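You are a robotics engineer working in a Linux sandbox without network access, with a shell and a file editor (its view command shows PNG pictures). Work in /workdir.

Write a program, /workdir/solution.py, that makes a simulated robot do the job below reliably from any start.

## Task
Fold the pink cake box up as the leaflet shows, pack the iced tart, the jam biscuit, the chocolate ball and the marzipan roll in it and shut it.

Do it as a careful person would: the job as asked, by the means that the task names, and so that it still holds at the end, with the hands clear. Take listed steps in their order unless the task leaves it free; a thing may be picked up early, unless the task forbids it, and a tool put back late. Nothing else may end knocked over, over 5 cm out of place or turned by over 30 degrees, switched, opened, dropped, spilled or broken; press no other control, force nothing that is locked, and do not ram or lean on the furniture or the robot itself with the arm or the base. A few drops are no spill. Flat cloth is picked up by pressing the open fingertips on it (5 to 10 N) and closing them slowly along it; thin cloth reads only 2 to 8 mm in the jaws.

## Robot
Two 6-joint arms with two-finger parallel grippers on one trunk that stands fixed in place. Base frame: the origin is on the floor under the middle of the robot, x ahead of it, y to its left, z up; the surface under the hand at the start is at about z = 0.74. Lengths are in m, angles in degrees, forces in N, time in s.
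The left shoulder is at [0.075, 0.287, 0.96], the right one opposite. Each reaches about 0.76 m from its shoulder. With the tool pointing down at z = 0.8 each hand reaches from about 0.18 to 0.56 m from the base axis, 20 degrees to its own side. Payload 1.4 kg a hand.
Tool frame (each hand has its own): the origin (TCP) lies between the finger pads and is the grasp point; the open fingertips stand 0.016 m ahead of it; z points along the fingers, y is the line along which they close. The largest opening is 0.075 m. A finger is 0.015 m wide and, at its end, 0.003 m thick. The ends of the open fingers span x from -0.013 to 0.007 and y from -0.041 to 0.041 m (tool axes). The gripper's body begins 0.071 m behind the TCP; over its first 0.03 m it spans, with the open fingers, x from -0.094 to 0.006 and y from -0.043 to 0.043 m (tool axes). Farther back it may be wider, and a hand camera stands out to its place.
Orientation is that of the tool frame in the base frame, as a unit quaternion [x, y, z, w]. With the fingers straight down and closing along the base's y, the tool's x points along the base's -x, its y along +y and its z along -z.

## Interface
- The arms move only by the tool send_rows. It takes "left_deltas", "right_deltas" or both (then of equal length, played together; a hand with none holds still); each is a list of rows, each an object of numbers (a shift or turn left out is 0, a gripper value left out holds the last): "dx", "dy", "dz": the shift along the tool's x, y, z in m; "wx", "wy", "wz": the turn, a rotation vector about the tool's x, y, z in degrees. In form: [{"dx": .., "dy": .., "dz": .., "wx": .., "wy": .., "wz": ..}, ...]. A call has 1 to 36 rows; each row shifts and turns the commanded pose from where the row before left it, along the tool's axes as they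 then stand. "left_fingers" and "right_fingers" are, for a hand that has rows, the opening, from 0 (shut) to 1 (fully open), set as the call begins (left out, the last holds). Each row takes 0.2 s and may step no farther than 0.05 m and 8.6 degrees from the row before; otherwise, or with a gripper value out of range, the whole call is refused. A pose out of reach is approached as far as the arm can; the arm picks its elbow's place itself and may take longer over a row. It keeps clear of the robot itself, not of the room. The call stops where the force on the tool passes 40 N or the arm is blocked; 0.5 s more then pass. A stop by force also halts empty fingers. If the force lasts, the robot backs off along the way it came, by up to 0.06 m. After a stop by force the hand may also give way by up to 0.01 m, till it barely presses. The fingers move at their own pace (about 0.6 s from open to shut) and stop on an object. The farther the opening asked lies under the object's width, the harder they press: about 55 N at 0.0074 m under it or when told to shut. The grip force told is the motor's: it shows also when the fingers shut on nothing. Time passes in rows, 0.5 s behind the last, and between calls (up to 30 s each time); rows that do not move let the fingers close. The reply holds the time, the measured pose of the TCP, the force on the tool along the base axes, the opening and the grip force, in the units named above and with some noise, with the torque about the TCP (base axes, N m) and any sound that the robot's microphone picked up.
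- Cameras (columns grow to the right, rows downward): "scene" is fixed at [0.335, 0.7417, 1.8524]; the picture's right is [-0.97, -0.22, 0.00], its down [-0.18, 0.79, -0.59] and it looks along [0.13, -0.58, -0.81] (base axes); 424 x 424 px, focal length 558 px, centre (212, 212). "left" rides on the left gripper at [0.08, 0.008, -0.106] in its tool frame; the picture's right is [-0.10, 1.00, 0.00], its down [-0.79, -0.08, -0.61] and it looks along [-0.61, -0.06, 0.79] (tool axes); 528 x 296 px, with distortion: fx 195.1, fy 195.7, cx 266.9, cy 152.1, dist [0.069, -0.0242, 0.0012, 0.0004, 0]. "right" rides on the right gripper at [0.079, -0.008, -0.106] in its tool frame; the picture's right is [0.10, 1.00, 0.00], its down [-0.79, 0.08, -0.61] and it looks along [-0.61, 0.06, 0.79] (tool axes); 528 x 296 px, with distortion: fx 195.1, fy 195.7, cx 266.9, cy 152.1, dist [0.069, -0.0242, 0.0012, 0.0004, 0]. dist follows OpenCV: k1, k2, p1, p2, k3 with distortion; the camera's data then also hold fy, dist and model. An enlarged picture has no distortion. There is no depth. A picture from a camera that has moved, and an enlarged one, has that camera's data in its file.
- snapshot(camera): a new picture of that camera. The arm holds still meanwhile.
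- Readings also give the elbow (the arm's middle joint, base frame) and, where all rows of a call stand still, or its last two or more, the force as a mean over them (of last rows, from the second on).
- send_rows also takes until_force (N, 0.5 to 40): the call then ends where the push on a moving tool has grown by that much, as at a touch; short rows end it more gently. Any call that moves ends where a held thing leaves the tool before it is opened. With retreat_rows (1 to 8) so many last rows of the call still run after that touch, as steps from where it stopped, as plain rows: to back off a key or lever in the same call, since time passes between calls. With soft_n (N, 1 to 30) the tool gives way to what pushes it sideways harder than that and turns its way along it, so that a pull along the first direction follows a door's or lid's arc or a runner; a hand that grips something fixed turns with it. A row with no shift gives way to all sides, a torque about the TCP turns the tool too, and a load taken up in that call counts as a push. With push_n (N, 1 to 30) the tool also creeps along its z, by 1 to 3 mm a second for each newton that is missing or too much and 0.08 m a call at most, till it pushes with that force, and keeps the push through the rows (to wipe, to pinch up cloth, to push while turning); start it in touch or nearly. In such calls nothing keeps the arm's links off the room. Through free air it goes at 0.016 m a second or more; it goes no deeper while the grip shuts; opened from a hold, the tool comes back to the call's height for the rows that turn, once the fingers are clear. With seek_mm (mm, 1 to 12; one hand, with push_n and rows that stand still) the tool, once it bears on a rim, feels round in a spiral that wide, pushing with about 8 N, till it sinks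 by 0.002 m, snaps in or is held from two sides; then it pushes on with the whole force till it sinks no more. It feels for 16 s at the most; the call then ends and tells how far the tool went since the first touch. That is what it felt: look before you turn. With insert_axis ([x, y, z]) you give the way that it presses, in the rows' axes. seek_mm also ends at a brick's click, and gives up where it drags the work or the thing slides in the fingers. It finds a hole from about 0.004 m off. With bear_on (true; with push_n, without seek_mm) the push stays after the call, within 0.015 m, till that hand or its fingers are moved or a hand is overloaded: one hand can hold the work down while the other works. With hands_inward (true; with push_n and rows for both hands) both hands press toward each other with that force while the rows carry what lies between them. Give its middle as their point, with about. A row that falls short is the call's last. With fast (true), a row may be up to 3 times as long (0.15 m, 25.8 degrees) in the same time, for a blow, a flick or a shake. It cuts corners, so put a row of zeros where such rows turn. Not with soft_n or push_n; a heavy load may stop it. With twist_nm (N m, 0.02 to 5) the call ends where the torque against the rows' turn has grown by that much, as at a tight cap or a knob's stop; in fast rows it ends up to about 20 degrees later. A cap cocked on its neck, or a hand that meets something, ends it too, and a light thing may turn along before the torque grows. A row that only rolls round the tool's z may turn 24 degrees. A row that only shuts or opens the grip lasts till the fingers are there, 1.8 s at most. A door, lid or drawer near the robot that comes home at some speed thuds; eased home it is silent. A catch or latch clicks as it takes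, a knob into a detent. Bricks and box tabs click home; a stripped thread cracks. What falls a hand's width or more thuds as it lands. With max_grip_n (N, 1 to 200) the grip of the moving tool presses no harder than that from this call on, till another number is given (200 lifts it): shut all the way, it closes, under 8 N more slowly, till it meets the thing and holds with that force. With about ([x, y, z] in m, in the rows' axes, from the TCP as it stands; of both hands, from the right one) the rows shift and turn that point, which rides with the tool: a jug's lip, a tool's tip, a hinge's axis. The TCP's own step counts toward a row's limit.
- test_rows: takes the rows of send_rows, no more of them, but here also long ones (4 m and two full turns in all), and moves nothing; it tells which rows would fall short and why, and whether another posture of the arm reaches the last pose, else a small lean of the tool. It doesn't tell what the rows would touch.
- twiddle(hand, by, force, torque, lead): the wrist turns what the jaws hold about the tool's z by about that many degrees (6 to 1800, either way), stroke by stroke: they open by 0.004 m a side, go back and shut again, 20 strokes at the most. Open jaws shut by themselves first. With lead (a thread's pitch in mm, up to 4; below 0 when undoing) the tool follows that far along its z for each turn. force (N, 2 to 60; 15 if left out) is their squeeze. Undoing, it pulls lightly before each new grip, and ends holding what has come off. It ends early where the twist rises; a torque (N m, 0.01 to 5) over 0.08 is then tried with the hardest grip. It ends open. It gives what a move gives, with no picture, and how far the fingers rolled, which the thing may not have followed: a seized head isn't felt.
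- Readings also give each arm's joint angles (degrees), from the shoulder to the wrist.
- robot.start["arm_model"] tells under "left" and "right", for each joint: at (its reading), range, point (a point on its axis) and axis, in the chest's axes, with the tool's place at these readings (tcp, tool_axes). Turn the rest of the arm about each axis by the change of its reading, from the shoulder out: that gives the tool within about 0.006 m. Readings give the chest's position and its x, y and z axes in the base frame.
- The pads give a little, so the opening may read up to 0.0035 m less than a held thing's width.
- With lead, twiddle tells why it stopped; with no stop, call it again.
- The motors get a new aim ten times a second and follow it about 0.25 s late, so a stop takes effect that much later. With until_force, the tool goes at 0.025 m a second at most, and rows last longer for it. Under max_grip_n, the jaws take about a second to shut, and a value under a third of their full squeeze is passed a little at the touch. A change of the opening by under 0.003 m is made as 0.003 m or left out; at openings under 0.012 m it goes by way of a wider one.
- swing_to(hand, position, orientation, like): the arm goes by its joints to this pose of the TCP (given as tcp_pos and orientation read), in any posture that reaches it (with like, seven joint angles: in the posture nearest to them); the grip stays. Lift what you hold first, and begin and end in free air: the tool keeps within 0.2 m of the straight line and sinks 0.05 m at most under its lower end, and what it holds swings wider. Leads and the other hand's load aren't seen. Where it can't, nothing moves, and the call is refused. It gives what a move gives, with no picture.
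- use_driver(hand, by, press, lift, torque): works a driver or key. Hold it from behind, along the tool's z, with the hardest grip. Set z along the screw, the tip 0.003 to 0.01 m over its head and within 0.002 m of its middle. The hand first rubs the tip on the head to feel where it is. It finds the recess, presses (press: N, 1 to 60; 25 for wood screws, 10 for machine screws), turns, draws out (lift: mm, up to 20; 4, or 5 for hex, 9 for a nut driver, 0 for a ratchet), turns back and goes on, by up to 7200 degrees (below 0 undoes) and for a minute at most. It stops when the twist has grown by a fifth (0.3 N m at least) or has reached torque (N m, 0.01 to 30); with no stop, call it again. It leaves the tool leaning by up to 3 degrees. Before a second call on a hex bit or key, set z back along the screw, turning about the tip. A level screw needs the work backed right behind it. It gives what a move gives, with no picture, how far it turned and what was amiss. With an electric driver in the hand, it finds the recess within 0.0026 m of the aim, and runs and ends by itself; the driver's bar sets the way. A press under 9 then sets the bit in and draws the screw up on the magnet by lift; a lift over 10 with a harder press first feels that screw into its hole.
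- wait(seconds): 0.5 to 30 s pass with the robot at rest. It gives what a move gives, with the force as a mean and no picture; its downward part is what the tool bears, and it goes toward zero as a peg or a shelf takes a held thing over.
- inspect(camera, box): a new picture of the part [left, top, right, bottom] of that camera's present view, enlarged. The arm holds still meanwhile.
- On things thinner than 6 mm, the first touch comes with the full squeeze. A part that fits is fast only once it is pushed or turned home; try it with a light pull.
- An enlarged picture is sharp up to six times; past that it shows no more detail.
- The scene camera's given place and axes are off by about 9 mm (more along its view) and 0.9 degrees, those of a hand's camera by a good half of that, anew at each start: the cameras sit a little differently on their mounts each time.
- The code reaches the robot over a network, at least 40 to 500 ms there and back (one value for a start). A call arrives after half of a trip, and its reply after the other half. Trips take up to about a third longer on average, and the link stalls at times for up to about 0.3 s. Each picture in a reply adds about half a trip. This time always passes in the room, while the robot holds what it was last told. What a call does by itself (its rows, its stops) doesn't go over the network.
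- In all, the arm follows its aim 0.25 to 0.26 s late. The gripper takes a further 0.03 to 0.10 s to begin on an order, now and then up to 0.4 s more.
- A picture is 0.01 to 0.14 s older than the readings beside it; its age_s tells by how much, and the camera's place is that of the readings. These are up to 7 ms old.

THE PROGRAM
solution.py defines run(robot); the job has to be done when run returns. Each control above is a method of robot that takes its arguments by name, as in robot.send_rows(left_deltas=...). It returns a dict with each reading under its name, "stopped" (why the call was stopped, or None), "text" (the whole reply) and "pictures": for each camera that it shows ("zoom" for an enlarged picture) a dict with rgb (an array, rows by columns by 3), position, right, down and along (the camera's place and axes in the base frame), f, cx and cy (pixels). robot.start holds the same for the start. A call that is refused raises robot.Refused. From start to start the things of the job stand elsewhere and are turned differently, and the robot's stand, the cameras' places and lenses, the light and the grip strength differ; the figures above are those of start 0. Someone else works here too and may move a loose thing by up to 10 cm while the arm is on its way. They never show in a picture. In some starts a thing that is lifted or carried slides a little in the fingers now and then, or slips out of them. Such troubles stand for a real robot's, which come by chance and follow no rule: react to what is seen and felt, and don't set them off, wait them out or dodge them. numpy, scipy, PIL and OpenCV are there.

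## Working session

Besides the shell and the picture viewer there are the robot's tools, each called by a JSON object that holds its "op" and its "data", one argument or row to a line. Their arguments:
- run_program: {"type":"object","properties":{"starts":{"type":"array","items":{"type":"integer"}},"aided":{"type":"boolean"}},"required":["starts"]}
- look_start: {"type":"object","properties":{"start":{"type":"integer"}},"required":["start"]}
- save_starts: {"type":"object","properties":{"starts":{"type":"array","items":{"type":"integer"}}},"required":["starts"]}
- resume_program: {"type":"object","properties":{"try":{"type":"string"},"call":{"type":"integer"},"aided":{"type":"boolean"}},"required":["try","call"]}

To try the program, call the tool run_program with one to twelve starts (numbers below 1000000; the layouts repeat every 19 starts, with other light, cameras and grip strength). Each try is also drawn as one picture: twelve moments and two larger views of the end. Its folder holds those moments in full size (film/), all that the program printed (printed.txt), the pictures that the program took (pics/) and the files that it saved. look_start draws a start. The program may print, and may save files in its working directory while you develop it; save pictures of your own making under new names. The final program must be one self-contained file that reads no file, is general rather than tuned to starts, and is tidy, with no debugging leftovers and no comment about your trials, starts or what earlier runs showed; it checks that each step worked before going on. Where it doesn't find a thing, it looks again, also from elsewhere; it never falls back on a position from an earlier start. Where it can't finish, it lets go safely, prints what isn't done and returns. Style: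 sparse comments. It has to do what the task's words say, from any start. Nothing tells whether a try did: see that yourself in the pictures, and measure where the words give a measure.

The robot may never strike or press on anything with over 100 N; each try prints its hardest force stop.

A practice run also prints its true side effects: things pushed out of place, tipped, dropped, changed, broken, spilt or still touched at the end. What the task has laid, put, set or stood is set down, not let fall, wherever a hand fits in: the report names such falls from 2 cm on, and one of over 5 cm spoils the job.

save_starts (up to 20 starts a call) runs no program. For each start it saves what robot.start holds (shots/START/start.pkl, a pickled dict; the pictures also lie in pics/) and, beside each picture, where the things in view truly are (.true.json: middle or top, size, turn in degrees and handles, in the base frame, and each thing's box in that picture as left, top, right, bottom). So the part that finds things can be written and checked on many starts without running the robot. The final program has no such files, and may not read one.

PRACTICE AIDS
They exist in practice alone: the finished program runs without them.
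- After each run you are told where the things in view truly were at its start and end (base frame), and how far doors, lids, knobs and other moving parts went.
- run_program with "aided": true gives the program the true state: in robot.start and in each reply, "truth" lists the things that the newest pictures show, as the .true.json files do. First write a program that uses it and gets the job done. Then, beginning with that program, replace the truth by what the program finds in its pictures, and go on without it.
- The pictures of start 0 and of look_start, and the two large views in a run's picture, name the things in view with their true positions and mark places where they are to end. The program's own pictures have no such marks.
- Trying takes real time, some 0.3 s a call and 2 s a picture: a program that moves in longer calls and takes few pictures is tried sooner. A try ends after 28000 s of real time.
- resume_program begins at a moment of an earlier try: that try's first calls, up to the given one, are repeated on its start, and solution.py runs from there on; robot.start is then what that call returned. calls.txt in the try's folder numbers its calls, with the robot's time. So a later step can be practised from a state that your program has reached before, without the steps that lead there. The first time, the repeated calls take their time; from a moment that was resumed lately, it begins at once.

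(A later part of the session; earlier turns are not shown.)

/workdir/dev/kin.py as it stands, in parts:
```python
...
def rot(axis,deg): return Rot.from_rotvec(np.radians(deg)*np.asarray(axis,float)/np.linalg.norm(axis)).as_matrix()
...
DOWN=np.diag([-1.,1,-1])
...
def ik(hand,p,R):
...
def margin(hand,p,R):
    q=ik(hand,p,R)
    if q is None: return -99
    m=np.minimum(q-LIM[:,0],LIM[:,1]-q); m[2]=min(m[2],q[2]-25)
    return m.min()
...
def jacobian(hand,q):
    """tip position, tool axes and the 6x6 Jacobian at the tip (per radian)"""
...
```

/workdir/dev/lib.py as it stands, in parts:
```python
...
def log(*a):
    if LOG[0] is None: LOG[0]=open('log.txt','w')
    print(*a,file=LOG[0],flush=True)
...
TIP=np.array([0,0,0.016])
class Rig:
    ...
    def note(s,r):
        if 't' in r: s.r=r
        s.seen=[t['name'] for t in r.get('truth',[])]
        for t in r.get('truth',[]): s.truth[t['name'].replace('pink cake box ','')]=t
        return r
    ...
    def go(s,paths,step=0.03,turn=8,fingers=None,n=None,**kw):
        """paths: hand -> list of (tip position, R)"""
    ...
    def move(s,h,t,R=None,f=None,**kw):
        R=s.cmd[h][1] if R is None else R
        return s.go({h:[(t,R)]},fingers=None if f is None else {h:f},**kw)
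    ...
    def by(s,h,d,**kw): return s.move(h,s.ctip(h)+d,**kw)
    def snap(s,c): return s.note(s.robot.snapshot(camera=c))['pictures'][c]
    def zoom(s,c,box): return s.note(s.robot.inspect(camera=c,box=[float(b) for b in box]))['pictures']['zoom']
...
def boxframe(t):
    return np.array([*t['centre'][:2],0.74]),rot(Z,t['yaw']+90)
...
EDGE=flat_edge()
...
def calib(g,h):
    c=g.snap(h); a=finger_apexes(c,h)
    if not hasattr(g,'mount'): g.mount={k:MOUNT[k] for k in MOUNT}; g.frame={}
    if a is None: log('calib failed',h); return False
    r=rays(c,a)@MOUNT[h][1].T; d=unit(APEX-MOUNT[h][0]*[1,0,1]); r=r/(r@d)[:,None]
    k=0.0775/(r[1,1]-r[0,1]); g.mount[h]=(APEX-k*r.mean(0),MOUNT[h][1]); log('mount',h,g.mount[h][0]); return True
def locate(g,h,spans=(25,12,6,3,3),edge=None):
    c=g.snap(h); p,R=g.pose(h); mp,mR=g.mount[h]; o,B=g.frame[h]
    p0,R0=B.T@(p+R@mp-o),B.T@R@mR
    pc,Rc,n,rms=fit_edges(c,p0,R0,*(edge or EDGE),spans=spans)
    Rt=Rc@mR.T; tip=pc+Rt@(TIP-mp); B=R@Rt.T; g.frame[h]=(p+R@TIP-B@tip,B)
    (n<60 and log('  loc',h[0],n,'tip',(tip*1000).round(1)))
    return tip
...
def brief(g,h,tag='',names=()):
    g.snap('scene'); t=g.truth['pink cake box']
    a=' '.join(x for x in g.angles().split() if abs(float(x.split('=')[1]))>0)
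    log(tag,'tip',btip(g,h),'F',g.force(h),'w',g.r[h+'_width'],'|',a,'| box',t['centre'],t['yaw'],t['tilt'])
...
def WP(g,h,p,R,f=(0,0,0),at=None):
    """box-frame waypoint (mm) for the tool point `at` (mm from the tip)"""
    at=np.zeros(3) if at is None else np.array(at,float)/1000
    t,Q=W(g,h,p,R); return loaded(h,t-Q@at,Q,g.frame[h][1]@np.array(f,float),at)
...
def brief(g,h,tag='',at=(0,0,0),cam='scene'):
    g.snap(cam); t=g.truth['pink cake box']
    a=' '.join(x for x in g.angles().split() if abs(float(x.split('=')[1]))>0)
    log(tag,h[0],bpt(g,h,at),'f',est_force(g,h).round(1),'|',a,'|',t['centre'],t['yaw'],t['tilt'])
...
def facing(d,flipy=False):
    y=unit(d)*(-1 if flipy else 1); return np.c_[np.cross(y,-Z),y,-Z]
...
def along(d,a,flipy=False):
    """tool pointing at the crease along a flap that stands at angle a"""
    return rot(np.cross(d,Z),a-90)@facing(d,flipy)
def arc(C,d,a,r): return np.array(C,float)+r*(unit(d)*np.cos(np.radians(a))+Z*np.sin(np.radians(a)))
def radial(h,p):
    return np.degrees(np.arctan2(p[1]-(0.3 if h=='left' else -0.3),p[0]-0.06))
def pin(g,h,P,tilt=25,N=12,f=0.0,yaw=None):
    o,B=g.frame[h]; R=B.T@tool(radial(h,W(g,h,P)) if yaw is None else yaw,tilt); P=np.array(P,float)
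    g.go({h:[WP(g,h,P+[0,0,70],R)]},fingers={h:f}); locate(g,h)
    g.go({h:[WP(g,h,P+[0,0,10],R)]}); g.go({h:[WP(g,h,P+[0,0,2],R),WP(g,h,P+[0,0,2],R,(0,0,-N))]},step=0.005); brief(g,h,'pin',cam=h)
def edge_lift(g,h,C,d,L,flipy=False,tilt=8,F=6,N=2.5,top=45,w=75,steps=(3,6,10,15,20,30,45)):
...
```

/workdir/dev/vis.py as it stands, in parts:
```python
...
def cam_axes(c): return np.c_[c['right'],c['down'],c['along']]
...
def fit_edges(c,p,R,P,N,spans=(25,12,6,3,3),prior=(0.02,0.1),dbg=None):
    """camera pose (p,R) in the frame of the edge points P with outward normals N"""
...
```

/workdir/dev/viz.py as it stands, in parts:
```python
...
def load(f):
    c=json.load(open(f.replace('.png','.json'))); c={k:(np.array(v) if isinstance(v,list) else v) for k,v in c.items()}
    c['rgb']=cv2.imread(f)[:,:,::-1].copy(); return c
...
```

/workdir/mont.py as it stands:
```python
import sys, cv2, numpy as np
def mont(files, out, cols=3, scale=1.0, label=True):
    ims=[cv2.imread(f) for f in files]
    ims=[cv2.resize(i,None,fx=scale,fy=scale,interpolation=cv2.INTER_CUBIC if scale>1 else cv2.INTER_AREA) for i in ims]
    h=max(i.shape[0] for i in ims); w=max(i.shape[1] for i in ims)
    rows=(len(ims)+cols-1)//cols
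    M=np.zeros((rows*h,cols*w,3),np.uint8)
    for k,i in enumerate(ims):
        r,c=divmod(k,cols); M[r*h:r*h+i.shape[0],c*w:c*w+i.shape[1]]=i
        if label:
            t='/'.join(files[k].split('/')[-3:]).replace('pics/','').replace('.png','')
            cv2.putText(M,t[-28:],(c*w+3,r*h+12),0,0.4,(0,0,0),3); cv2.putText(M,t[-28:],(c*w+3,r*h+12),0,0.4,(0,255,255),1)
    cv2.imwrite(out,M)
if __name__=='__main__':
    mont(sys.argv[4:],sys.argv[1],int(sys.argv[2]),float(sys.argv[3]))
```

View /workdir/tmp/a.png

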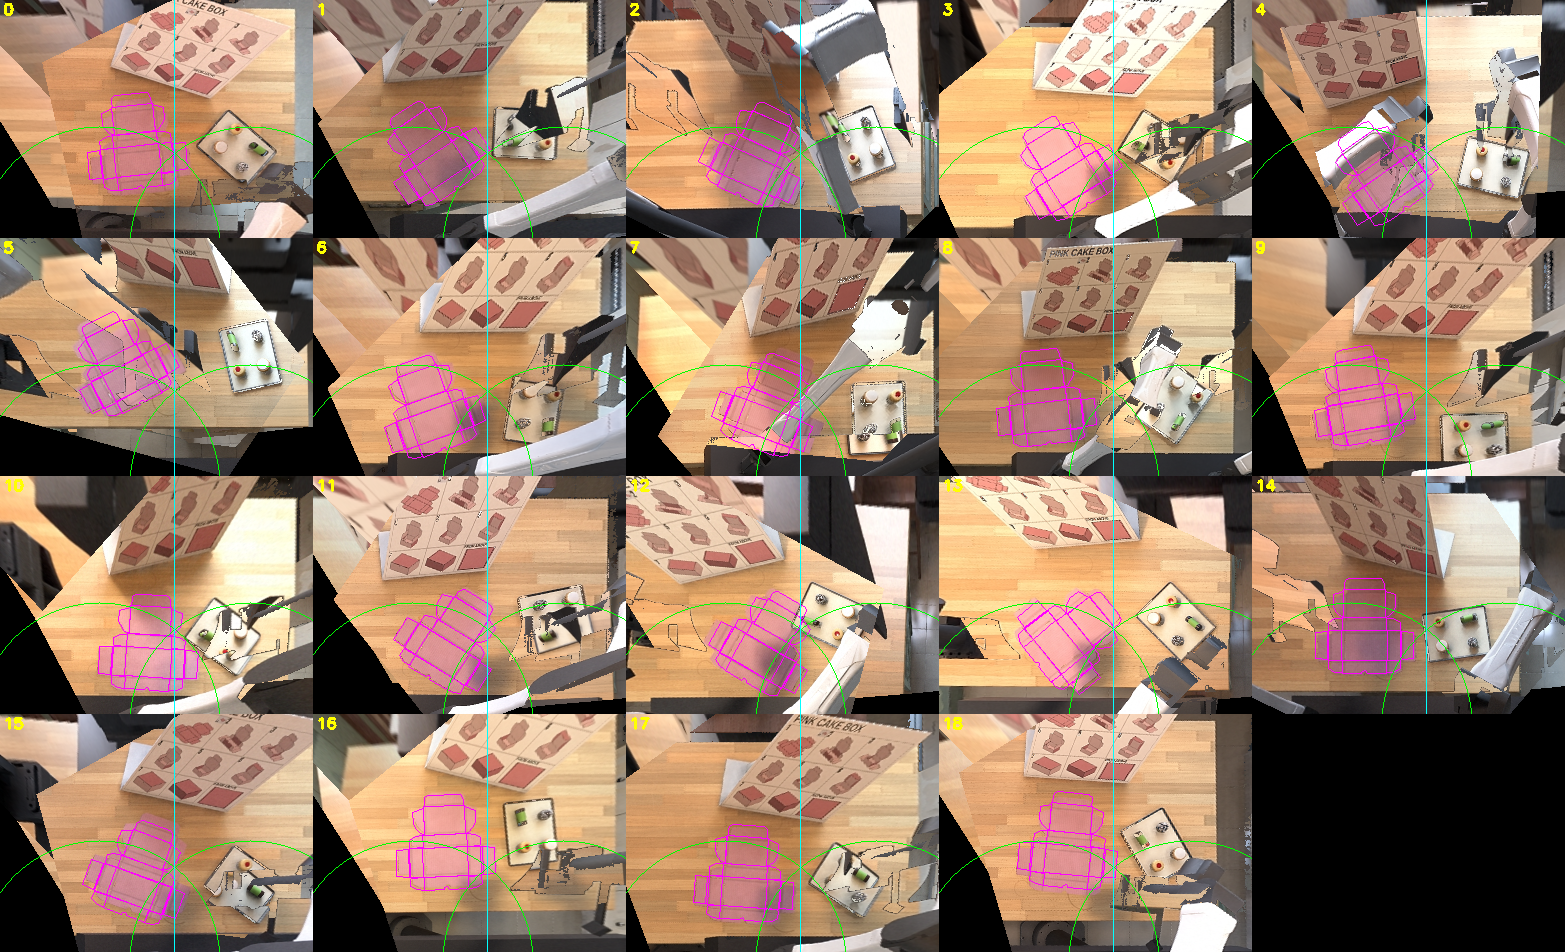

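```bash
cd /workdir; cat > solution.py <<'EOF'
import sys,time; sys.path.insert(0,'/workdir/dev')
from lib import *
def run(robot):
    g=Rig(robot); g.scene=robot.start['pictures']['scene']; L,Rt='left','right'
    o,B=boxframe(g.truth['pink cake box'])
    g.move(L,[0.42,0.28,0.88]); calib(g,L)
    g.frame={h:(o,B) for h in (L,Rt)}
    locate(g,L)
    pin(g,Rt,[-75,-125,0])
    h=L; C=[-78,88.5,0.75]; d=Y; fl=False
    R,at=edge_lift(g,h,C,d,54,flipy=fl,F=4,steps=(45,))
    name='left front ear'
    g.go({h:[WP(g,h,arc(C,d,45,54)+[0,25,0],R,at=at),WP(g,h,arc(C,d,45,54)+[0,25,40],R,at=at)]},step=0.01); brief(g,h,'rest',at,cam=h)
    for a1,hold in ((90,0),(90,30),(90,30),(90,60),(90,120),(120,0),(120,60)):
        a=g.truth[name]['now']; a0=max(a,55)
        if a<12: return
        g.go({h:[WP(g,h,arc(C,d,a0,80),along(d,a0,fl)),WP(g,h,arc(C,d,a,60),along(d,a0,fl)),WP(g,h,arc(C,d,a,25),along(d,a0,fl))]},fingers={h:0.4},step=0.015)
        g.go({h:[WP(g,h,arc(C,d,a0,25),along(d,a0,fl))]},fingers={h:0},n=4)
        g.go({h:[WP(g,h,arc(C,d,x,25),along(d,x,fl),(0,0,-2)) for x in np.linspace(a0,a1,6)]})
        t=time.time()
        for k in range(hold//30): g.note(robot.wait(seconds=30))
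        g.snap(h); top=g.truth[name]['now']; t=time.time()-t
        g.go({h:[WP(g,h,arc(C,d,a1-20,25),along(d,a1-20,fl))]})
        g.go({h:[WP(g,h,arc(C,d,a1-20,25),along(d,a1-20,fl))]},fingers={h:0.7},n=2)
        g.go({h:[WP(g,h,arc(C,d,a1-20,80),along(d,a1-20,fl))]})
        g.snap(h); log(f'to {a1} ({top}) hold {hold} real {t:.0f} rest',g.truth[name]['now'])
    R=facing(d,fl)
    for hold in (0,30):
        a=g.truth[name]['now']
        g.go({h:[WP(g,h,arc(C,d,a,38)+[0,25,50],R),WP(g,h,arc(C,d,a,38)+[0,25,0],R)]},fingers={h:0})
        g.go({h:[WP(g,h,arc(C,d,x,38)+4*arc([0,0,0],d,x-90,1),R) for x in np.arange(a,181,10)]+[WP(g,h,arc(C,d,180,38)+[0,0,3],R,(0,0,-4))]},step=0.01)
        if hold: g.note(robot.wait(seconds=30))
        brief(g,h,'flat',cam=h)
        g.go({h:[WP(g,h,arc(C,d,x,38)+4*arc([0,0,0],d,x-90,1),R) for x in np.arange(170,60,-10)]+[WP(g,h,arc(C,d,60,38)+[0,10,60],R)]},step=0.02); brief(g,h,f'hold {hold} rest',cam=h)
    g.note(robot.wait(seconds=30)); brief(g,h,'   30s',cam=h)
    for a1 in (60,30,0):
        a=g.truth[name]['now']
        g.go({h:[WP(g,h,arc(C,d,a,38)+[0,-25,50],R),WP(g,h,arc(C,d,a,38)+[0,-25,0],R)]},fingers={h:0})
        g.go({h:[WP(g,h,arc(C,d,x,38)+4*arc([0,0,0],d,x+90,1),R) for x in np.linspace(a,a1,8)]},step=0.01); brief(g,h,'back',cam=h)
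        g.go({h:[WP(g,h,arc(C,d,x,38)+4*arc([0,0,0],d,x+90,1),R) for x in np.linspace(a1,110,6)]+[WP(g,h,arc(C,d,110,38)+[0,-10,60],R)]},step=0.02); brief(g,h,f' rest',cam=h)
EOF
```

```text
(no output)
```

{"op": "run_program", "data": {
  "starts": [0],
  "aided": true
}}

```text
start 0: the program ran to its end; ended at 505 s after 114 calls; force stops 0; side effects: cakebox right front ear is still touched; picture: runs/016_start0/film.png
truly, at the start (base frame, m): pink cake box middle [0.407, 0.15, 0.741], turned -84.0 degrees; iced tart middle [0.486, -0.153, 0.756], turned -41.0 degrees; pink cake box inside top [0.411, 0.15, 0.742], turned -84.0 degrees; jam biscuit middle [0.558, -0.216, 0.756], turned -41.0 degrees; chocolate ball middle [0.407, -0.244, 0.759], turned -41.0 degrees; marzipan roll middle [0.48, -0.307, 0.756], turned -35.0 degrees; cake sheet middle [0.483, -0.23, 0.744], turned -41.0 degrees; pink cake box front wall middle [0.323, 0.141, 0.741], turned to 0.0 degrees (shut 90.0, open 0.0); pink cake box right front ear middle [0.337, 0.028, 0.741], turned to -0.0 degrees (shut 90.0, open 0.0); pink cake box left front ear middle [0.312, 0.254, 0.741], turned to -0.0 degrees (shut 90.0, open 0.0); pink cake box right inner wall middle [0.426, -0.022, 0.741], turned to 0.0 degrees (shut 90.0, open 0.0); pink cake box right outer wall middle [0.42, 0.034, 0.741], turned to -0.0 degrees (shut 90.0, open 0.0); pink cake box right wall top middle [0.423, 0.005, 0.741], turned to 0.0 degrees (shut 90.0, open 0.0); pink cake box left outer wall middle [0.394, 0.266, 0.741], turned to -0.0 degrees (shut 90.0, open 0.0); pink cake box left wall top middle [0.391, 0.294, 0.741], turned to 0.0 degrees (shut 90.0, open 0.0); pink cake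 box back wall middle [0.491, 0.159, 0.741], turned to -0.0 degrees (shut 90.0, open 0.0)
truly, at the end (base frame, m): pink cake box middle [0.409, 0.149, 0.741], turned -85.0 degrees; iced tart middle [0.486, -0.153, 0.756], turned -41.0 degrees; pink cake box inside top [0.413, 0.149, 0.742], turned -85.0 degrees; jam biscuit middle [0.558, -0.216, 0.756], turned -41.0 degrees; chocolate ball middle [0.407, -0.244, 0.759], turned -41.0 degrees; marzipan roll middle [0.48, -0.307, 0.756], turned -35.0 degrees; pink cake box right front ear middle [0.337, 0.027, 0.741], turned to -0.4 degrees (shut 90.0, open 0.0); pink cake box right wall top middle [0.423, 0.004, 0.741], turned to -0.0 degrees (shut 90.0, open 0.0); pink cake box right outer wall middle [0.42, 0.032, 0.741], turned to -0.0 degrees (shut 90.0, open 0.0); pink cake box right inner wall middle [0.425, -0.023, 0.741], turned to -0.0 degrees (shut 90.0, open 0.0); pink cake box left front ear middle [0.316, 0.251, 0.755], turned to 32.0 degrees (shut 90.0, open 0.0); pink cake box front wall middle [0.325, 0.141, 0.741], turned to -0.3 degrees (shut 90.0, open 0.0); pink cake box left outer wall middle [0.398, 0.265, 0.741], turned to 0.0 degrees (shut 90.0, open 0.0); pink cake box left wall top middle [0.395, 0.294, 0.741], turned to -0.0 degrees (shut 90.0, open 0.0); pink cake box left inner wall middle [0.392, 0.321, 0.741], turned to -0.0 degrees (shut 90.0, open 0.0); pink cake box right back ear middle [0.502, 0.043, 0.741], turned to -0.0 degrees (shut 90.0, open 0.0)
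truly, parts that move: pink cake box front wall turns from 90 (shut) to 0 (open) degrees: 0 at the start, -0.6 to 0.1 on the way, -0.3 at the end; pink cake box right front ear turns from 90 (shut) to 0 (open) degrees: -0 at the start, -0.8 to -0 on the way, -0.4 at the end; pink cake box left front ear turns from 90 (shut) to 0 (open) degrees: -0 at the start, -0 to 172 on the way, 32 at the end; pink cake box right inner wall turns from 90 (shut) to 0 (open) degrees: 0 at the start, 0 to 0 on the way, -0 at the end; pink cake box right outer wall turns from 90 (shut) to 0 (open) degrees: -0 at the start, -0 to 0.1 on the way, -0 at the end; pink cake box right wall top turns from 90 (shut) to 0 (open) degrees: 0 at the start, 0 to 0 on the way, -0 at the end; pink cake box left outer wall turns from 90 (shut) to 0 (open) degrees: -0 at the start, -0 to 0.1 on the way, 0 at the end; pink cake box left wall top turns from 90 (shut) to 0 (open) degrees: 0 at the start, 0 to 0 on the way, -0 at the end
```

```bash
cd /workdir; cat runs/$(ls runs | tail -1)/log.txt
```

```text
mount left [ 0.0841  0.0095 -0.1042]
pin r [ -79.9 -128.9   -0.7] f [  0.3   0.3 -12.1] |  | [0.407, 0.15, 0.741] -84.0 0
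down l [-76.6 151.3   1.3] f [-0.2 -0.7 -3.9] |  | [0.407, 0.15, 0.741] -84.0 0
in l [-77.2 140.2   1.7] f [-0.1 -4.3 -3.9] |  | [0.407, 0.15, 0.741] -84.0 0
up 45 l [-76.7 126.6  38.8] f [-0.2 -4.4  0.2] | lfe=43 | [0.407, 0.15, 0.741] -84.0 0
rest l [-81.1 151.6  76.4] f [0.3 0.4 2.4] | lfe=17 | [0.407, 0.15, 0.741] -84.0 0
to 90 (89.5) hold 0 real 1 rest 43.9
to 90 (89.8) hold 30 real 35 rest 51.9
to 90 (89.8) hold 30 real 37 rest 51.9
to 90 (89.9) hold 60 real 69 rest 52.0
to 90 (89.8) hold 120 real 126 rest 52.0
to 120 (120.4) hold 0 real 1 rest 61.1
to 120 (120.9) hold 60 real 57 rest 71.4
flat l [-81.   53.3   8.8] f [-0.  -0.6 -7.2] | lfe=172 | [0.409, 0.149, 0.741] -85.0 0
hold 0 rest l [-80.2 117.   89.8] f [ 0.1 -0.2  3.6] | lfe=92 | [0.409, 0.149, 0.741] -85.0 0
flat l [-80.4  53.7   8.8] f [-0.1 -0.6 -7.2] | lfe=172 | [0.409, 0.149, 0.741] -85.0 0
hold 30 rest l [-82.1 119.5  90.7] f [ 0.2 -0.2  3.2] | lfe=104 | [0.409, 0.149, 0.741] -85.0 0
   30s l [-81.5 119.7  91.1] f [ 0.1 -0.2  3. ] | lfe=104 | [0.409, 0.149, 0.741] -85.0 0
back l [-79.6 104.4  34.2] f [ 0.1 -0.1  1.5] | lfe=59 | [0.409, 0.149, 0.741] -85.0 0
 rest l [-81.3  66.   91.9] f [0.2 0.2 3.9] | lfe=84 | [0.409, 0.149, 0.741] -85.0 0
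back l [-78.6 119.   23.5] f [-0.  -0.1  0.2] | lfe=32 | [0.409, 0.149, 0.741] -85.0 0
 rest l [-79.7  67.8  92.3] f [0.2 0.1 3. ] | lfe=63 | [0.409, 0.149, 0.741] -85.0 0
back l [-78.6 125.3   4.5] f [-0.  -0.   0.7] | lfe=2 | [0.409, 0.149, 0.741] -85.0 0
 rest l [-80.9  66.   91.2] f [0.3 0.4 4.2] | lfe=32 | [0.409, 0.149, 0.741] -85.0 0
```

```bash
cd /workdir; ls runs/016_start0/pics/*.png | tail -14; python3 mont.py tmp/a.png 2 1 $(ls runs/016_start0/pics/*left.png | tail -11 | head -4) runs/016_start0/film/$(ls runs/016_start0/film | tail -1)
```

```text
runs/016_start0/pics/093_left.png
runs/016_start0/pics/102_left.png
runs/016_start0/pics/106_left.png
runs/016_start0/pics/109_left.png
runs/016_start0/pics/111_left.png
runs/016_start0/pics/116_left.png
runs/016_start0/pics/118_left.png
runs/016_start0/pics/121_left.png
runs/016_start0/pics/124_left.png
runs/016_start0/pics/126_left.png
runs/016_start0/pics/129_left.png
runs/016_start0/pics/131_left.png
runs/016_start0/pics/134_left.png
runs/016_start0/pics/136_left.png
```

View /workdir/tmp/a.png

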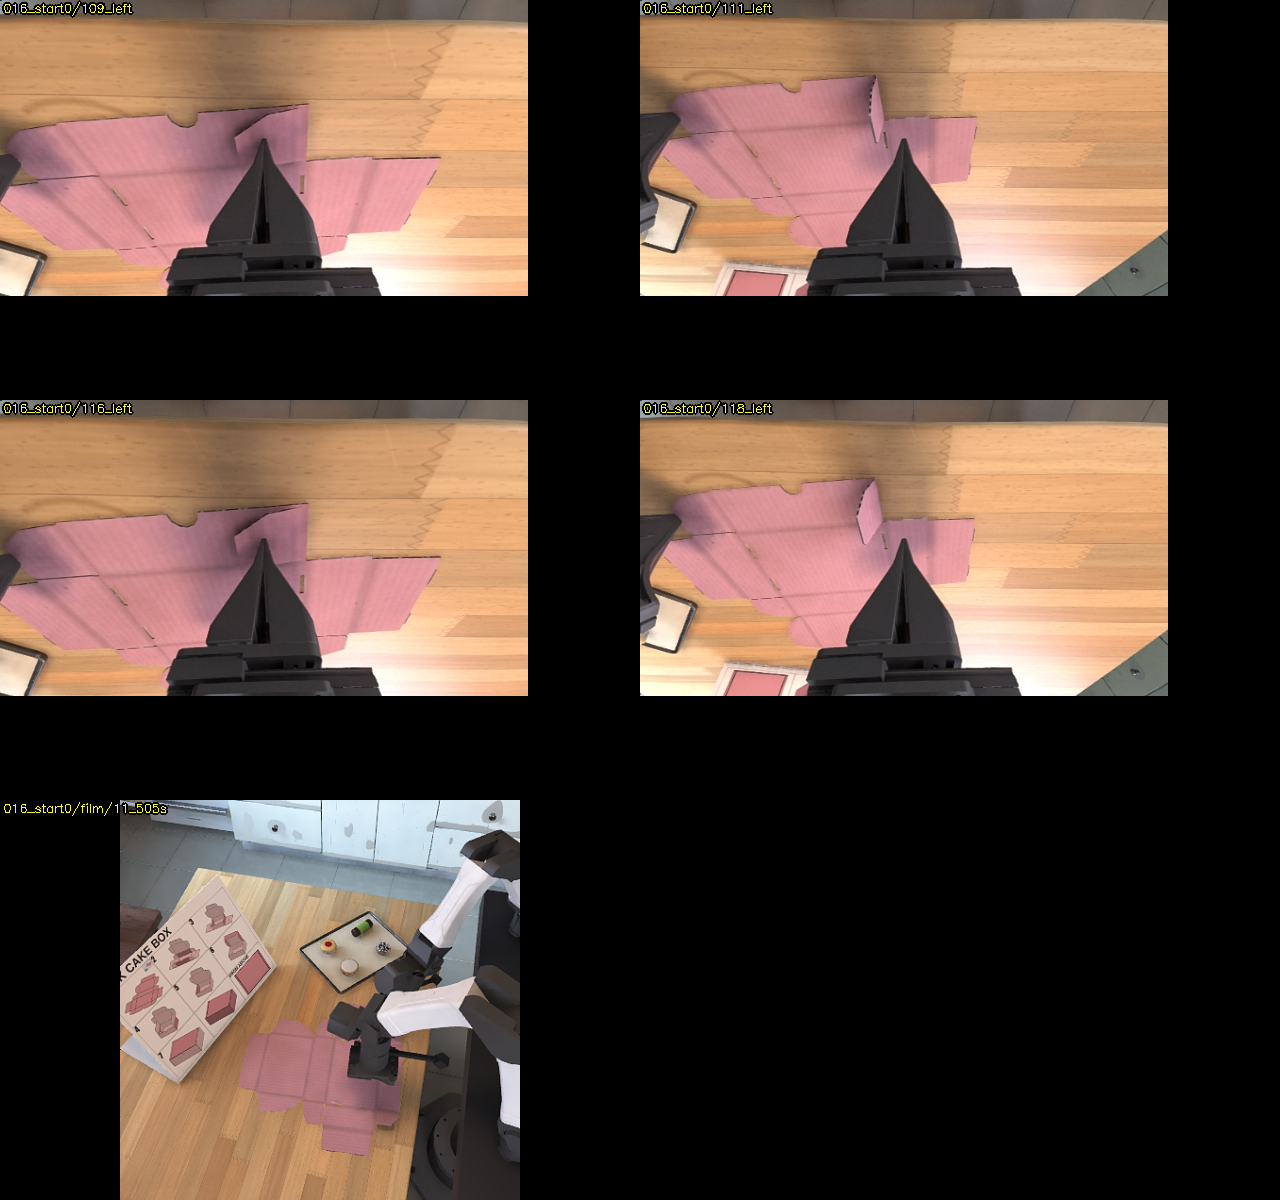

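```bash
cd /workdir; cat > solution.py <<'EOF'
import sys,time; sys.path.insert(0,'/workdir/dev')
from lib import *
def run(robot):
    g=Rig(robot); L,Rt='left','right'; rng=np.random.default_rng(1)
    o,B=boxframe(g.truth['pink cake box']); D=[]
    park={L:[0.25,0.42,0.98],Rt:[0.25,-0.40,0.98]}
    g.go({h:[(park[h],DOWN)] for h in park})
    for h in (L,Rt):
        n=0
        while n<16:
            t=o+B@[rng.uniform(-.1,.15),rng.uniform(-.2,.2) if h==L else rng.uniform(-.2,0.02),rng.uniform(0.05,0.16)]
            R=rot(Z,radial(h,t))@rot(Y,-rng.uniform(-10,30))@rot(X,rng.uniform(-15,15))@rot(Z,rng.uniform(-100,100))@DOWN
            if margin(h,t-R@TIP,R)<6 or t[0]<0.29: continue
            q0=ik(h,*g.cmd[h]); q1=ik(h,t-R@TIP,R)
            path=[jacobian(h,q0+(q1-q0)*s)[:2] for s in np.linspace(0,1,5)[1:]]
            g.go({h:path},step=0.045); n+=1
            c=g.snap(h); D.append(dict(h=h,c=c,r={k:v for k,v in g.r.items() if k not in('pictures','truth')},cmd=g.cmd[h]))
        q0=ik(h,*g.cmd[h]); q1=ik(h,np.array(park[h]),DOWN)
        g.go({h:[jacobian(h,q0+(q1-q0)*s)[:2] for s in np.linspace(0,1,5)[1:]]},step=0.045)
    pickle.dump((g.truth['pink cake box'],robot.start['arm_model'],D),open('data.pkl','wb'))
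EOF
```

```text
(no output)
```

{"op": "run_program", "data": {
  "starts": [0,7,17],
  "aided": true
}}

```text
start 0: the program ran to its end; ended at 112 s after 67 calls; force stops 0; side effects: none; picture: runs/017_start0/film.png
truly, at the start (base frame, m): pink cake box middle [0.407, 0.15, 0.741], turned -84.0 degrees; iced tart middle [0.486, -0.153, 0.756], turned -41.0 degrees; pink cake box inside top [0.411, 0.15, 0.742], turned -84.0 degrees; jam biscuit middle [0.558, -0.216, 0.756], turned -41.0 degrees; chocolate ball middle [0.407, -0.244, 0.759], turned -41.0 degrees; marzipan roll middle [0.48, -0.307, 0.756], turned -35.0 degrees; cake sheet middle [0.483, -0.23, 0.744], turned -41.0 degrees; pink cake box front wall middle [0.323, 0.141, 0.741], turned to 0.0 degrees (shut 90.0, open 0.0); pink cake box right front ear middle [0.337, 0.028, 0.741], turned to -0.0 degrees (shut 90.0, open 0.0); pink cake box left front ear middle [0.312, 0.254, 0.741], turned to -0.0 degrees (shut 90.0, open 0.0); pink cake box right inner wall middle [0.426, -0.022, 0.741], turned to 0.0 degrees (shut 90.0, open 0.0); pink cake box right outer wall middle [0.42, 0.034, 0.741], turned to -0.0 degrees (shut 90.0, open 0.0); pink cake box right wall top middle [0.423, 0.005, 0.741], turned to 0.0 degrees (shut 90.0, open 0.0); pink cake box left outer wall middle [0.394, 0.266, 0.741], turned to -0.0 degrees (shut 90.0, open 0.0); pink cake box left wall top middle [0.391, 0.294, 0.741], turned to 0.0 degrees (shut 90.0, open 0.0); pink cake box back wall middle [0.491, 0.159, 0.741], turned to -0.0 degrees (shut 90.0, open 0.0)
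truly, at the end (base frame, m): pink cake box middle [0.407, 0.15, 0.741], turned -84.0 degrees; iced tart middle [0.486, -0.153, 0.756], turned -41.0 degrees; pink cake box inside top [0.411, 0.15, 0.742], turned -84.0 degrees; jam biscuit middle [0.558, -0.216, 0.756], turned -41.0 degrees; chocolate ball middle [0.407, -0.244, 0.759], turned -41.0 degrees; marzipan roll middle [0.48, -0.307, 0.756], turned -35.0 degrees; pink cake box left inner wall middle [0.388, 0.322, 0.741], turned to 0.0 degrees (shut 90.0, open 0.0); pink cake box left wall top middle [0.391, 0.294, 0.741], turned to 0.0 degrees (shut 90.0, open 0.0); pink cake box left outer wall middle [0.394, 0.266, 0.741], turned to -0.0 degrees (shut 90.0, open 0.0); pink cake box left back ear middle [0.477, 0.272, 0.741], turned to 0.0 degrees (shut 90.0, open 0.0); pink cake box front wall middle [0.323, 0.141, 0.741], turned to 0.0 degrees (shut 90.0, open 0.0); cake sheet middle [0.483, -0.23, 0.744], turned -41.0 degrees; pink cake box left lid wing middle [0.565, 0.269, 0.741], turned to 0.0 degrees (shut 90.0, open 0.0); pink cake box back wall middle [0.491, 0.159, 0.741], turned to -0.0 degrees (shut 90.0, open 0.0)
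truly, parts that move: pink cake box front wall turns from 90 (shut) to 0 (open) degrees: 0 at the start, 0 to 0 on the way, 0 at the end; pink cake box right front ear turns from 90 (shut) to 0 (open) degrees: -0 at the start, -0 to -0 on the way, -0 at the end; pink cake box left front ear turns from 90 (shut) to 0 (open) degrees: -0 at the start, -0 to -0 on the way, -0 at the end; pink cake box right inner wall turns from 90 (shut) to 0 (open) degrees: 0 at the start, 0 to 0 on the way, 0 at the end; pink cake box right outer wall turns from 90 (shut) to 0 (open) degrees: -0 at the start, -0 to -0 on the way, -0 at the end; pink cake box right wall top turns from 90 (shut) to 0 (open) degrees: 0 at the start, 0 to 0 on the way, 0 at the end; pink cake box left outer wall turns from 90 (shut) to 0 (open) degrees: -0 at the start, -0 to -0 on the way, -0 at the end; pink cake box left wall top turns from 90 (shut) to 0 (open) degrees: 0 at the start, 0 to 0 on the way, 0 at the end

start 7: the program ran to its end; ended at 108 s after 67 calls; force stops 0; side effects: none; picture: runs/017_start7/film.png
truly, at the start (base frame, m): pink cake box middle [0.316, 0.155, 0.741], turned -111.0 degrees; iced tart middle [0.373, -0.206, 0.756], turned -88.0 degrees; pink cake box inside top [0.32, 0.153, 0.742], turned -111.0 degrees; jam biscuit middle [0.376, -0.302, 0.756], turned -88.0 degrees; chocolate ball middle [0.253, -0.209, 0.759], turned -88.0 degrees; marzipan roll middle [0.256, -0.305, 0.756], turned -82.0 degrees; cake sheet middle [0.314, -0.255, 0.744], turned -88.0 degrees; pink cake box right outer wall middle [0.273, 0.046, 0.741], turned to -0.0 degrees (shut 90.0, open 0.0); pink cake box right wall top middle [0.263, 0.019, 0.741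], turned to 0.0 degrees (shut 90.0, open 0.0); pink cake box right inner wall middle [0.253, -0.007, 0.741], turned to 0.0 degrees (shut 90.0, open 0.0); pink cake box right front ear middle [0.197, 0.079, 0.741], turned to -0.0 degrees (shut 90.0, open 0.0); pink cake box right back ear middle [0.351, 0.018, 0.741], turned to 0.0 degrees (shut 90.0, open 0.0); pink cake box front wall middle [0.238, 0.185, 0.741], turned to 0.0 degrees (shut 90.0, open 0.0); pink cake box back wall middle [0.395, 0.124, 0.741], turned to -0.0 degrees (shut 90.0, open 0.0); pink cake box right lid wing middle [0.437, -0.003, 0.741], turned to 0.0 degrees (shut 90.0, open 0.0); pink cake box lid middle [0.472, 0.093, 0.741], turned to -0.0 degrees (shut 90.0, open 0.0)
truly, at the end (base frame, m): pink cake box middle [0.316, 0.155, 0.741], turned -111.0 degrees; iced tart middle [0.373, -0.206, 0.756], turned -88.0 degrees; jam biscuit middle [0.376, -0.302, 0.756], turned -88.0 degrees; chocolate ball middle [0.253, -0.209, 0.759], turned -88.0 degrees; marzipan roll middle [0.256, -0.305, 0.756], turned -82.0 degrees; pink cake box left front ear middle [0.281, 0.291, 0.741], turned to -0.0 degrees (shut 90.0, open 0.0); cake sheet middle [0.314, -0.255, 0.744], turned -88.0 degrees; pink cake box left inner wall middle [0.38, 0.316, 0.741], turned to 0.0 degrees (shut 90.0, open 0.0); pink cake box left wall top middle [0.369, 0.29, 0.741], turned to 0.0 degrees (shut 90.0, open 0.0); pink cake box left outer wall middle [0.359, 0.263, 0.741], turned to -0.0 degrees (shut 90.0, open 0.0); pink cake box front wall middle [0.238, 0.185, 0.741], turned to 0.0 degrees (shut 90.0, open 0.0); pink cake box left back ear middle [0.435, 0.23, 0.741], turned to 0.0 degrees (shut 90.0, open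 0.0); pink cake box back wall middle [0.395, 0.124, 0.741], turned to -0.0 degrees (shut 90.0, open 0.0); pink cake box left lid wing middle [0.512, 0.187, 0.741], turned to 0.0 degrees (shut 90.0, open 0.0); pink cake box right outer wall middle [0.273, 0.046, 0.741], turned to -0.0 degrees (shut 90.0, open 0.0)
truly, parts that move: pink cake box right outer wall turns from 90 (shut) to 0 (open) degrees: -0 at the start, -0 to -0 on the way, -0 at the end; pink cake box right wall top turns from 90 (shut) to 0 (open) degrees: 0 at the start, 0 to 0 on the way, 0 at the end; pink cake box right inner wall turns from 90 (shut) to 0 (open) degrees: 0 at the start, 0 to 0 on the way, 0 at the end; pink cake box right front ear turns from 90 (shut) to 0 (open) degrees: -0 at the start, -0 to -0 on the way, -0 at the end; pink cake box right back ear turns from 90 (shut) to 0 (open) degrees: 0 at the start, 0 to 0 on the way, 0 at the end; pink cake box front wall turns from 90 (shut) to 0 (open) degrees: 0 at the start, 0 to 0 on the way, 0 at the end; pink cake box back wall turns from 90 (shut) to 0 (open) degrees: -0 at the start, -0 to -0 on the way, -0 at the end; pink cake box right lid wing turns from 90 (shut) to 0 (open) degrees: 0 at the start, 0 to 0 on the way, 0 at the end

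start 17: the program ran to its end; ended at 104 s after 67 calls; force stops 0; side effects: none; picture: runs/017_start17/film.png
truly, at the start (base frame, m): pink cake box middle [0.336, 0.229, 0.741], turned -94.0 degrees; iced tart middle [0.392, -0.104, 0.756], turned -33.0 degrees; pink cake box inside top [0.34, 0.228, 0.742], turned -94.0 degrees; jam biscuit middle [0.472, -0.156, 0.756], turned -33.0 degrees; chocolate ball middle [0.327, -0.205, 0.759], turned -33.0 degrees; marzipan roll middle [0.408, -0.257, 0.756], turned -27.0 degrees; pink cake box right outer wall middle [0.327, 0.112, 0.741], turned to -0.0 degrees (shut 90.0, open 0.0); pink cake box right front ear middle [0.245, 0.121, 0.741], turned to -0.0 degrees (shut 90.0, open 0.0); pink cake box right wall top middle [0.325, 0.084, 0.741], turned to 0.0 degrees (shut 90.0, open 0.0); pink cake box right inner wall middle [0.323, 0.056, 0.741], turned to 0.0 degrees (shut 90.0, open 0.0); pink cake box front wall middle [0.252, 0.235, 0.741], turned to 0.0 degrees (shut 90.0, open 0.0); pink cake box right back ear middle [0.41, 0.109, 0.741], turned to 0.0 degrees (shut 90.0, open 0.0); pink cake box back wall middle [0.421, 0.222, 0.741], turned to -0.0 degrees (shut 90.0, open 0.0); cake sheet middle [0.4, -0.181, 0.744], turned -33.0 degrees; pink cake box right lid wing middle [0.498, 0.114, 0.741], turned to 0.0 degrees (shut 90.0, open 0.0); pink cake box left outer wall middle [0.345, 0.345, 0.741], turned to -0.0 degrees (shut 90.0, open 0.0)
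truly, at the end (base frame, m): pink cake box middle [0.336, 0.229, 0.741], turned -94.0 degrees; iced tart middle [0.392, -0.104, 0.756], turned -33.0 degrees; pink cake box inside top [0.34, 0.228, 0.742], turned -94.0 degrees; jam biscuit middle [0.472, -0.156, 0.756], turned -33.0 degrees; chocolate ball middle [0.327, -0.205, 0.759], turned -33.0 degrees; marzipan roll middle [0.408, -0.257, 0.756], turned -27.0 degrees; pink cake box left front ear middle [0.262, 0.349, 0.741], turned to -0.0 degrees (shut 90.0, open 0.0); pink cake box left inner wall middle [0.35, 0.401, 0.741], turned to 0.0 degrees (shut 90.0, open 0.0); pink cake box left wall top middle [0.347, 0.374, 0.741], turned to 0.0 degrees (shut 90.0, open 0.0); pink cake box left outer wall middle [0.345, 0.345, 0.741], turned to -0.0 degrees (shut 90.0, open 0.0); pink cake box front wall middle [0.252, 0.235, 0.741], turned to 0.0 degrees (shut 90.0, open 0.0); pink cake box left back ear middle [0.428, 0.336, 0.741], turned to 0.0 degrees (shut 90.0, open 0.0); pink cake box back wall middle [0.421, 0.222, 0.741], turned to -0.0 degrees (shut 90.0, open 0.0); cake sheet middle [0.4, -0.181, 0.744], turned -33.0 degrees; pink cake box left lid wing middle [0.514, 0.317, 0.741], turned to 0.0 degrees (shut 90.0, open 0.0); pink cake box right front ear middle [0.245, 0.121, 0.741], turned to -0.0 degrees (shut 90.0, open 0.0)
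truly, parts that move: pink cake box right outer wall turns from 90 (shut) to 0 (open) degrees: -0 at the start, -0 to -0 on the way, -0 at the end; pink cake box right front ear turns from 90 (shut) to 0 (open) degrees: -0 at the start, -0 to -0 on the way, -0 at the end; pink cake box right wall top turns from 90 (shut) to 0 (open) degrees: 0 at the start, 0 to 0 on the way, 0 at the end; pink cake box right inner wall turns from 90 (shut) to 0 (open) degrees: 0 at the start, 0 to 0 on the way, 0 at the end; pink cake box front wall turns from 90 (shut) to 0 (open) degrees: 0 at the start, 0 to 0 on the way, 0 at the end; pink cake box right back ear turns from 90 (shut) to 0 (open) degrees: 0 at the start, 0 to 0 on the way, 0 at the end; pink cake box back wall turns from 90 (shut) to 0 (open) degrees: -0 at the start, -0 to -0 on the way, -0 at the end; pink cake box right lid wing turns from 90 (shut) to 0 (open) degrees: 0 at the start, 0 to 0 on the way, 0 at the end
```

```bash
cd /workdir; for d in $(ls runs | tail -3); do ls runs/$d; cat runs/$d/log.txt; done
```

```text
calls.txt
data.pkl
film
film.png
pics
printed.txt
solution.py
calls.txt
data.pkl
film
film.png
pics
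printed.txt
solution.py
calls.txt
data.pkl
film
film.png
pics
printed.txt
solution.pycat: runs/017_start0/log.txt: No such file or directory
cat: runs/017_start17/log.txt: No such file or directory
cat: runs/017_start7/log.txt: No such file or directory
```

```bash
cd /workdir/dev; cat > t8.py <<'EOF'
import pickle,sys
from lib import *
from scipy.optimize import least_squares
ALL={}
for s in (0,7,17):
    t,am,D=pickle.load(open(f'../runs/017_start{s}/data.pkl','rb')); o,B=boxframe(t); M=[]
    for d in D:
        h=d['h']; c=d['c']; dbg={}
        p0,R0=B.T@(np.array(c['position'])-o),B.T@cam_axes(c)
        pc,Rc,n,rms=fit_edges(c,p0,R0,*EDGE,spans=(30,20,12,6,3,3),dbg=dbg)
        p=np.array(d['r'][h+'_tcp_pos']); R=Rot.from_quat(d['r'][h+'_orientation']).as_matrix()
        q=np.delete(d['r'][h+'_joint angles'],2)
        qc=ik(h,*d['cmd'])
        M.append(dict(h=h,p=p,R=R,q=q,qi=ik(h,p,R),qc=qc,pc=o+B@pc,Rc=B@Rc,n=n,rms=rms,cov=dbg['cov'],B=B,cp=np.array(c['position']),cR=cam_axes(c)))
        m=M[-1]
        if s!=17 and len(M)%3==0: print(s,h[0],n,round(rms,2),'dp',((m['pc']-m['cp'])*1000).round(1),'dr',np.degrees(Rot.from_matrix(m['Rc']@m['cR'].T).as_rotvec()).round(1),'q-qi',(m['q']-m['qi']).round(1),'q-qc',(m['qi']-qc).round(1))
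    ALL[s]=M
pickle.dump(ALL,open('../tmp/cal.pkl','wb'))
EOF
python3 t8.py
```

```text
0 l 229 0.35 dp [-1.4 -1.1 -2.6] dr [0.2 1.1 1. ] q-qi [ 0.   0.  -0.  -0.   0.1  0. ] q-qc [-0.1 -0.4  0.2 -0.1 -0.2  0.1]
0 l 226 0.39 dp [-3.2 -1.6 -0.6] dr [-0.4  0.6  1. ] q-qi [ 0.  -0.   0.1 -0.1 -0.   0.1] q-qc [ 0.1  0.3 -0.4  0.2 -0.2  0.2]
0 l 132 0.3 dp [ 2.1  9.3 -5.7] dr [0.8 2.  0.2] q-qi [ 0.   0.1 -0.1  0.  -0.   0.1] q-qc [-0.  -0.2  0.3 -0.3 -0.   0.1]
0 l 222 0.39 dp [-1.1  6.4 -4.4] dr [-1.3  1.   0.6] q-qi [ 0.1  0.1 -0.1  0.1  0.1  0.1] q-qc [ 0.1 -1.   1.6 -1.  -0.4  0. ]
0 l 217 0.36 dp [-4.   5.  -3.2] dr [-1.3  1.2  0.7] q-qi [ 0.   0.1 -0.2  0.   0.1  0. ] q-qc [ 0.2  0.   0.3 -0.2 -0.  -0. ]
0 r 151 0.26 dp [-7.2 -1.5 -7.8] dr [ 1.3 -0.1 -1.6] q-qi [ 0.   0.   0.1 -0.2  0.1  0.1] q-qc [-0.2  0.1 -0.1  0.1 -0.3 -0.3]
0 r 204 0.37 dp [-8.3  9.4 -8.3] dr [ 0.1 -1.5 -2.2] q-qi [ 0.   0.1 -0.2  0.1  0.   0.1] q-qc [-0.3  0.   0.5 -0.2 -0.  -0.2]
0 r 181 0.4 dp [ 4.6  8.1 -6.4] dr [-0.1 -0.8 -2. ] q-qi [-0.   0.  -0.1  0.  -0.  -0. ] q-qc [ 0.2 -0.5  0.3 -0.2  0.3 -0.4]
0 r 142 0.32 dp [ 7.3  3.5 -7.8] dr [ 0.  -0.2 -1.9] q-qi [-0.   0.   0.   0.1  0.1 -0.1] q-qc [ 0.  -0.   0.3 -0.1  0.1 -0.1]
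0 r 164 0.37 dp [ 7.1  6.3 -4.4] dr [-0.1 -0.2 -2.2] q-qi [-0.  -0.   0.  -0.1  0.1  0. ] q-qc [-0.3  0.3 -0.4  0.5 -0.4 -0.6]
7 l 129 0.33 dp [-9.5 -7.4 -2.8] dr [ 2.8 -0.2 -1.1] q-qi [-0.1 -0.   0.1 -0.  -0.1  0. ] q-qc [ 0.  -0.2 -0.   0.   0.1 -0.1]
7 l 220 0.41 dp [-3.7  6.2  1. ] dr [ 3.2 -0.6  0.4] q-qi [ 0.1  0.1 -0.1 -0.   0.  -0. ] q-qc [-0.2 -0.2  0.3 -0.2 -0.3  0.3]
7 l 118 0.43 dp [4.8 3.  2.8] dr [ 2.7 -2.8 -1.4] q-qi [-0.   0.1 -0.3  0.1 -0.  -0. ] q-qc [ 0.1 -1.2  1.6 -0.9  0.1  0.1]
7 l 164 0.35 dp [-2.9  4.6  6.7] dr [ 3.  -0.3 -1. ] q-qi [-0.   0.  -0.1 -0.  -0.1 -0. ] q-qc [-0.   0.2  0.4 -0.7  0.2  0.1]
7 l 220 0.42 dp [ 0.3  1.3 12.7] dr [ 3.2 -0.9 -0.2] q-qi [ 0.   0.1 -0.1  0.1 -0.1 -0. ] q-qc [ 0.1 -0.1  0.4 -0.4 -0.2 -0.1]
7 r 156 0.37 dp [ 4.8 -0.3 -4.8] dr [ 0.5 -0.8  0.1] q-qi [ 0.   0.1 -0.1  0.1  0.  -0. ] q-qc [ 0.1  0.3 -0.1  0.2 -0.1 -0.1]
7 r 122 0.33 dp [ 4.6  2.4 -6. ] dr [-0.8  0.5 -0.7] q-qi [-0.1  0.   0.  -0.1 -0.  -0.1] q-qc [ 0.1  0.3  0.1 -0.   0.4  0. ]
7 r 161 0.37 dp [-4.8  1.9 -2.2] dr [-0.4 -0.6 -0.7] q-qi [ 0.  -0.   0.1 -0.2  0.1  0.1] q-qc [-0.1  0.  -0.3  0.2 -0.  -0. ]
7 r 248 0.37 dp [ 0.5  5.9 -4.4] dr [ 0.3 -0.8 -0.5] q-qi [ 0.   0.   0.  -0.  -0.1 -0.1] q-qc [-0.2  0.2  0.3 -0.3 -0.2 -0.1]
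7 r 187 0.42 dp [ 3.   1.1 -4.4] dr [-0.  -0.7 -0.6] q-qi [-0.   0.  -0.1  0.   0.1  0. ] q-qc [-0.1  0.4  0.1 -0.1 -0.  -0.4]
```

```bash
cd /workdir/dev; cat > t9.py <<'EOF'
import pickle,sys
from lib import *
from scipy.optimize import least_squares
ALL=pickle.load(open('../tmp/cal.pkl','rb'))
for s,M in ALL.items():
  for h in ('left','right'):
    ms=[m for m in M if m['h']==h and m['n']>110]
    def res(x,w=True):
        out=[]
        for m in ms:
            t0,R0,J=jacobian(h,m['qi']); g=J[2,:]*[0,1,1,1,1,1]
            t1,R1,_=jacobian(h,m['qi']+x[:6]+x[15:18].repeat([2,1,3])*g*[0,1,1,1,1,0])
            mp=R0.T@(m['cp']-t0)+x[6:9]/1000; mR=Rot.from_rotvec(np.radians(x[9:12])).as_matrix()@R0.T@m['cR']
            Q=rot(Z,x[14]); c=np.array([0.35,0.18,0]); p=c+Q@(t1+R1@mp-c)+[x[12]/1000,x[13]/1000,0]; R=Q@R1@mR
            e=np.r_[m['pc']-p,Rot.from_matrix(m['Rc']@R.T).as_rotvec()]
            tipe=e[:3]+np.cross(e[3:],t0-m['cp'])
            out.append(np.r_[tipe*1000,np.degrees(e[3:])/0.3] if w else np.r_[tipe*1000,np.degrees(e[3:])])
        return np.concatenate(out+[x/np.r_[[2]*6,[4]*3,[1]*3,.5,.5,.3,[2]*3]]) if w else np.array(out)
    r=least_squares(res,np.zeros(18),loss='soft_l1'); e=res(r.x,False); e0=res(r.x*0,False)
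    print(s,h,len(ms),'joint',r.x[:6].round(1),'mount',r.x[6:12].round(1),r.x[12:].round(1)); print('    raw mean',e0.mean(0).round(1),'std',e0.std(0).round(1),' res',e.std(0).round(2))
EOF
python3 t9.py
```

```text
0 left 14 joint [-0.7  0.1 -0.8  0.9 -1.   0.3] mount [ 5.3  1.9  2.6  0.3 -0.3 -0.3] [ 1.2 -0.  -0.5 -0.7 -2.7 -0.3]
    raw mean [-4.4  2.7 -4.7 -0.7  1.1  0.6] std [1.9 4.2 2.4 0.7 0.4 0.3]  res [0.83 1.29 0.75 0.31 0.15 0.14]
0 right 15 joint [ 0.3  0.3  0.4 -1.5  0.6  1.8] mount [-3.3  4.2  3.4  0.5 -0.4 -0.1] [-0.3 -0.3 -0.5 -0.3 -0.3 -0.3]
    raw mean [ 1.6  4.6 -6.3  0.3 -0.7 -2. ] std [5.1 2.9 2.2 0.6 0.4 0.3]  res [0.82 1.12 1.4  0.2  0.17 0.17]
7 left 15 joint [ 1.3 -0.6  0.4 -0.4  3.1 -0.8] mount [ 4.5  4.2 -5.7 -0.1  0.2 -0.2] [ 0.8 -0.5  0.7 -1.7 -0.3  0.1]
    raw mean [-1.7  5.9  2.2  3.  -0.9 -0.7] std [6.4 4.4 3.3 0.3 1.1 0.6]  res [1.06 1.41 1.27 0.31 0.29 0.15]
7 right 16 joint [ 0.5 -0.7  0.7 -1.   1.   0.8] mount [-4.5  0.2  3.  -0.1  0.   0.2] [ 0.  -0.1  0.2 -1.5 -0.4 -0.7]
    raw mean [ 1.6  2.7 -4.  -0.2 -0.7 -0.5] std [3.3 2.8 1.4 0.3 0.4 0.2]  res [0.83 1.32 0.76 0.15 0.25 0.24]
17 left 13 joint [-0.8 -0.8  1.2 -1.  -1.4 -0.9] mount [ 0.1 -0.3  0.4  0.2 -0.3  0.3] [-0.1  0.   0.  -1.3  0.   0. ]
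    raw mean [-1.3  0.2 -2.6 -1.3 -0.4 -0.6] std [1.2 1.6 1.4 0.5 0.5 0.3]  res [0.88 0.84 0.76 0.4  0.15 0.1 ]
17 right 16 joint [-0.6  2.5 -2.8  3.8  1.6 -3. ] mount [ 3.  -1.6 -4.3 -0.   0.  -0.2] [ 0.6  1.6  1.3  1.2 -1.7 -3.7]
    raw mean [  3.5 -15.4  -6.   -4.5   0.4   3.1] std [4.3 2.8 3.2 0.5 0.5 0.3]  res [2.13 1.51 0.88 0.23 0.17 0.15]
```

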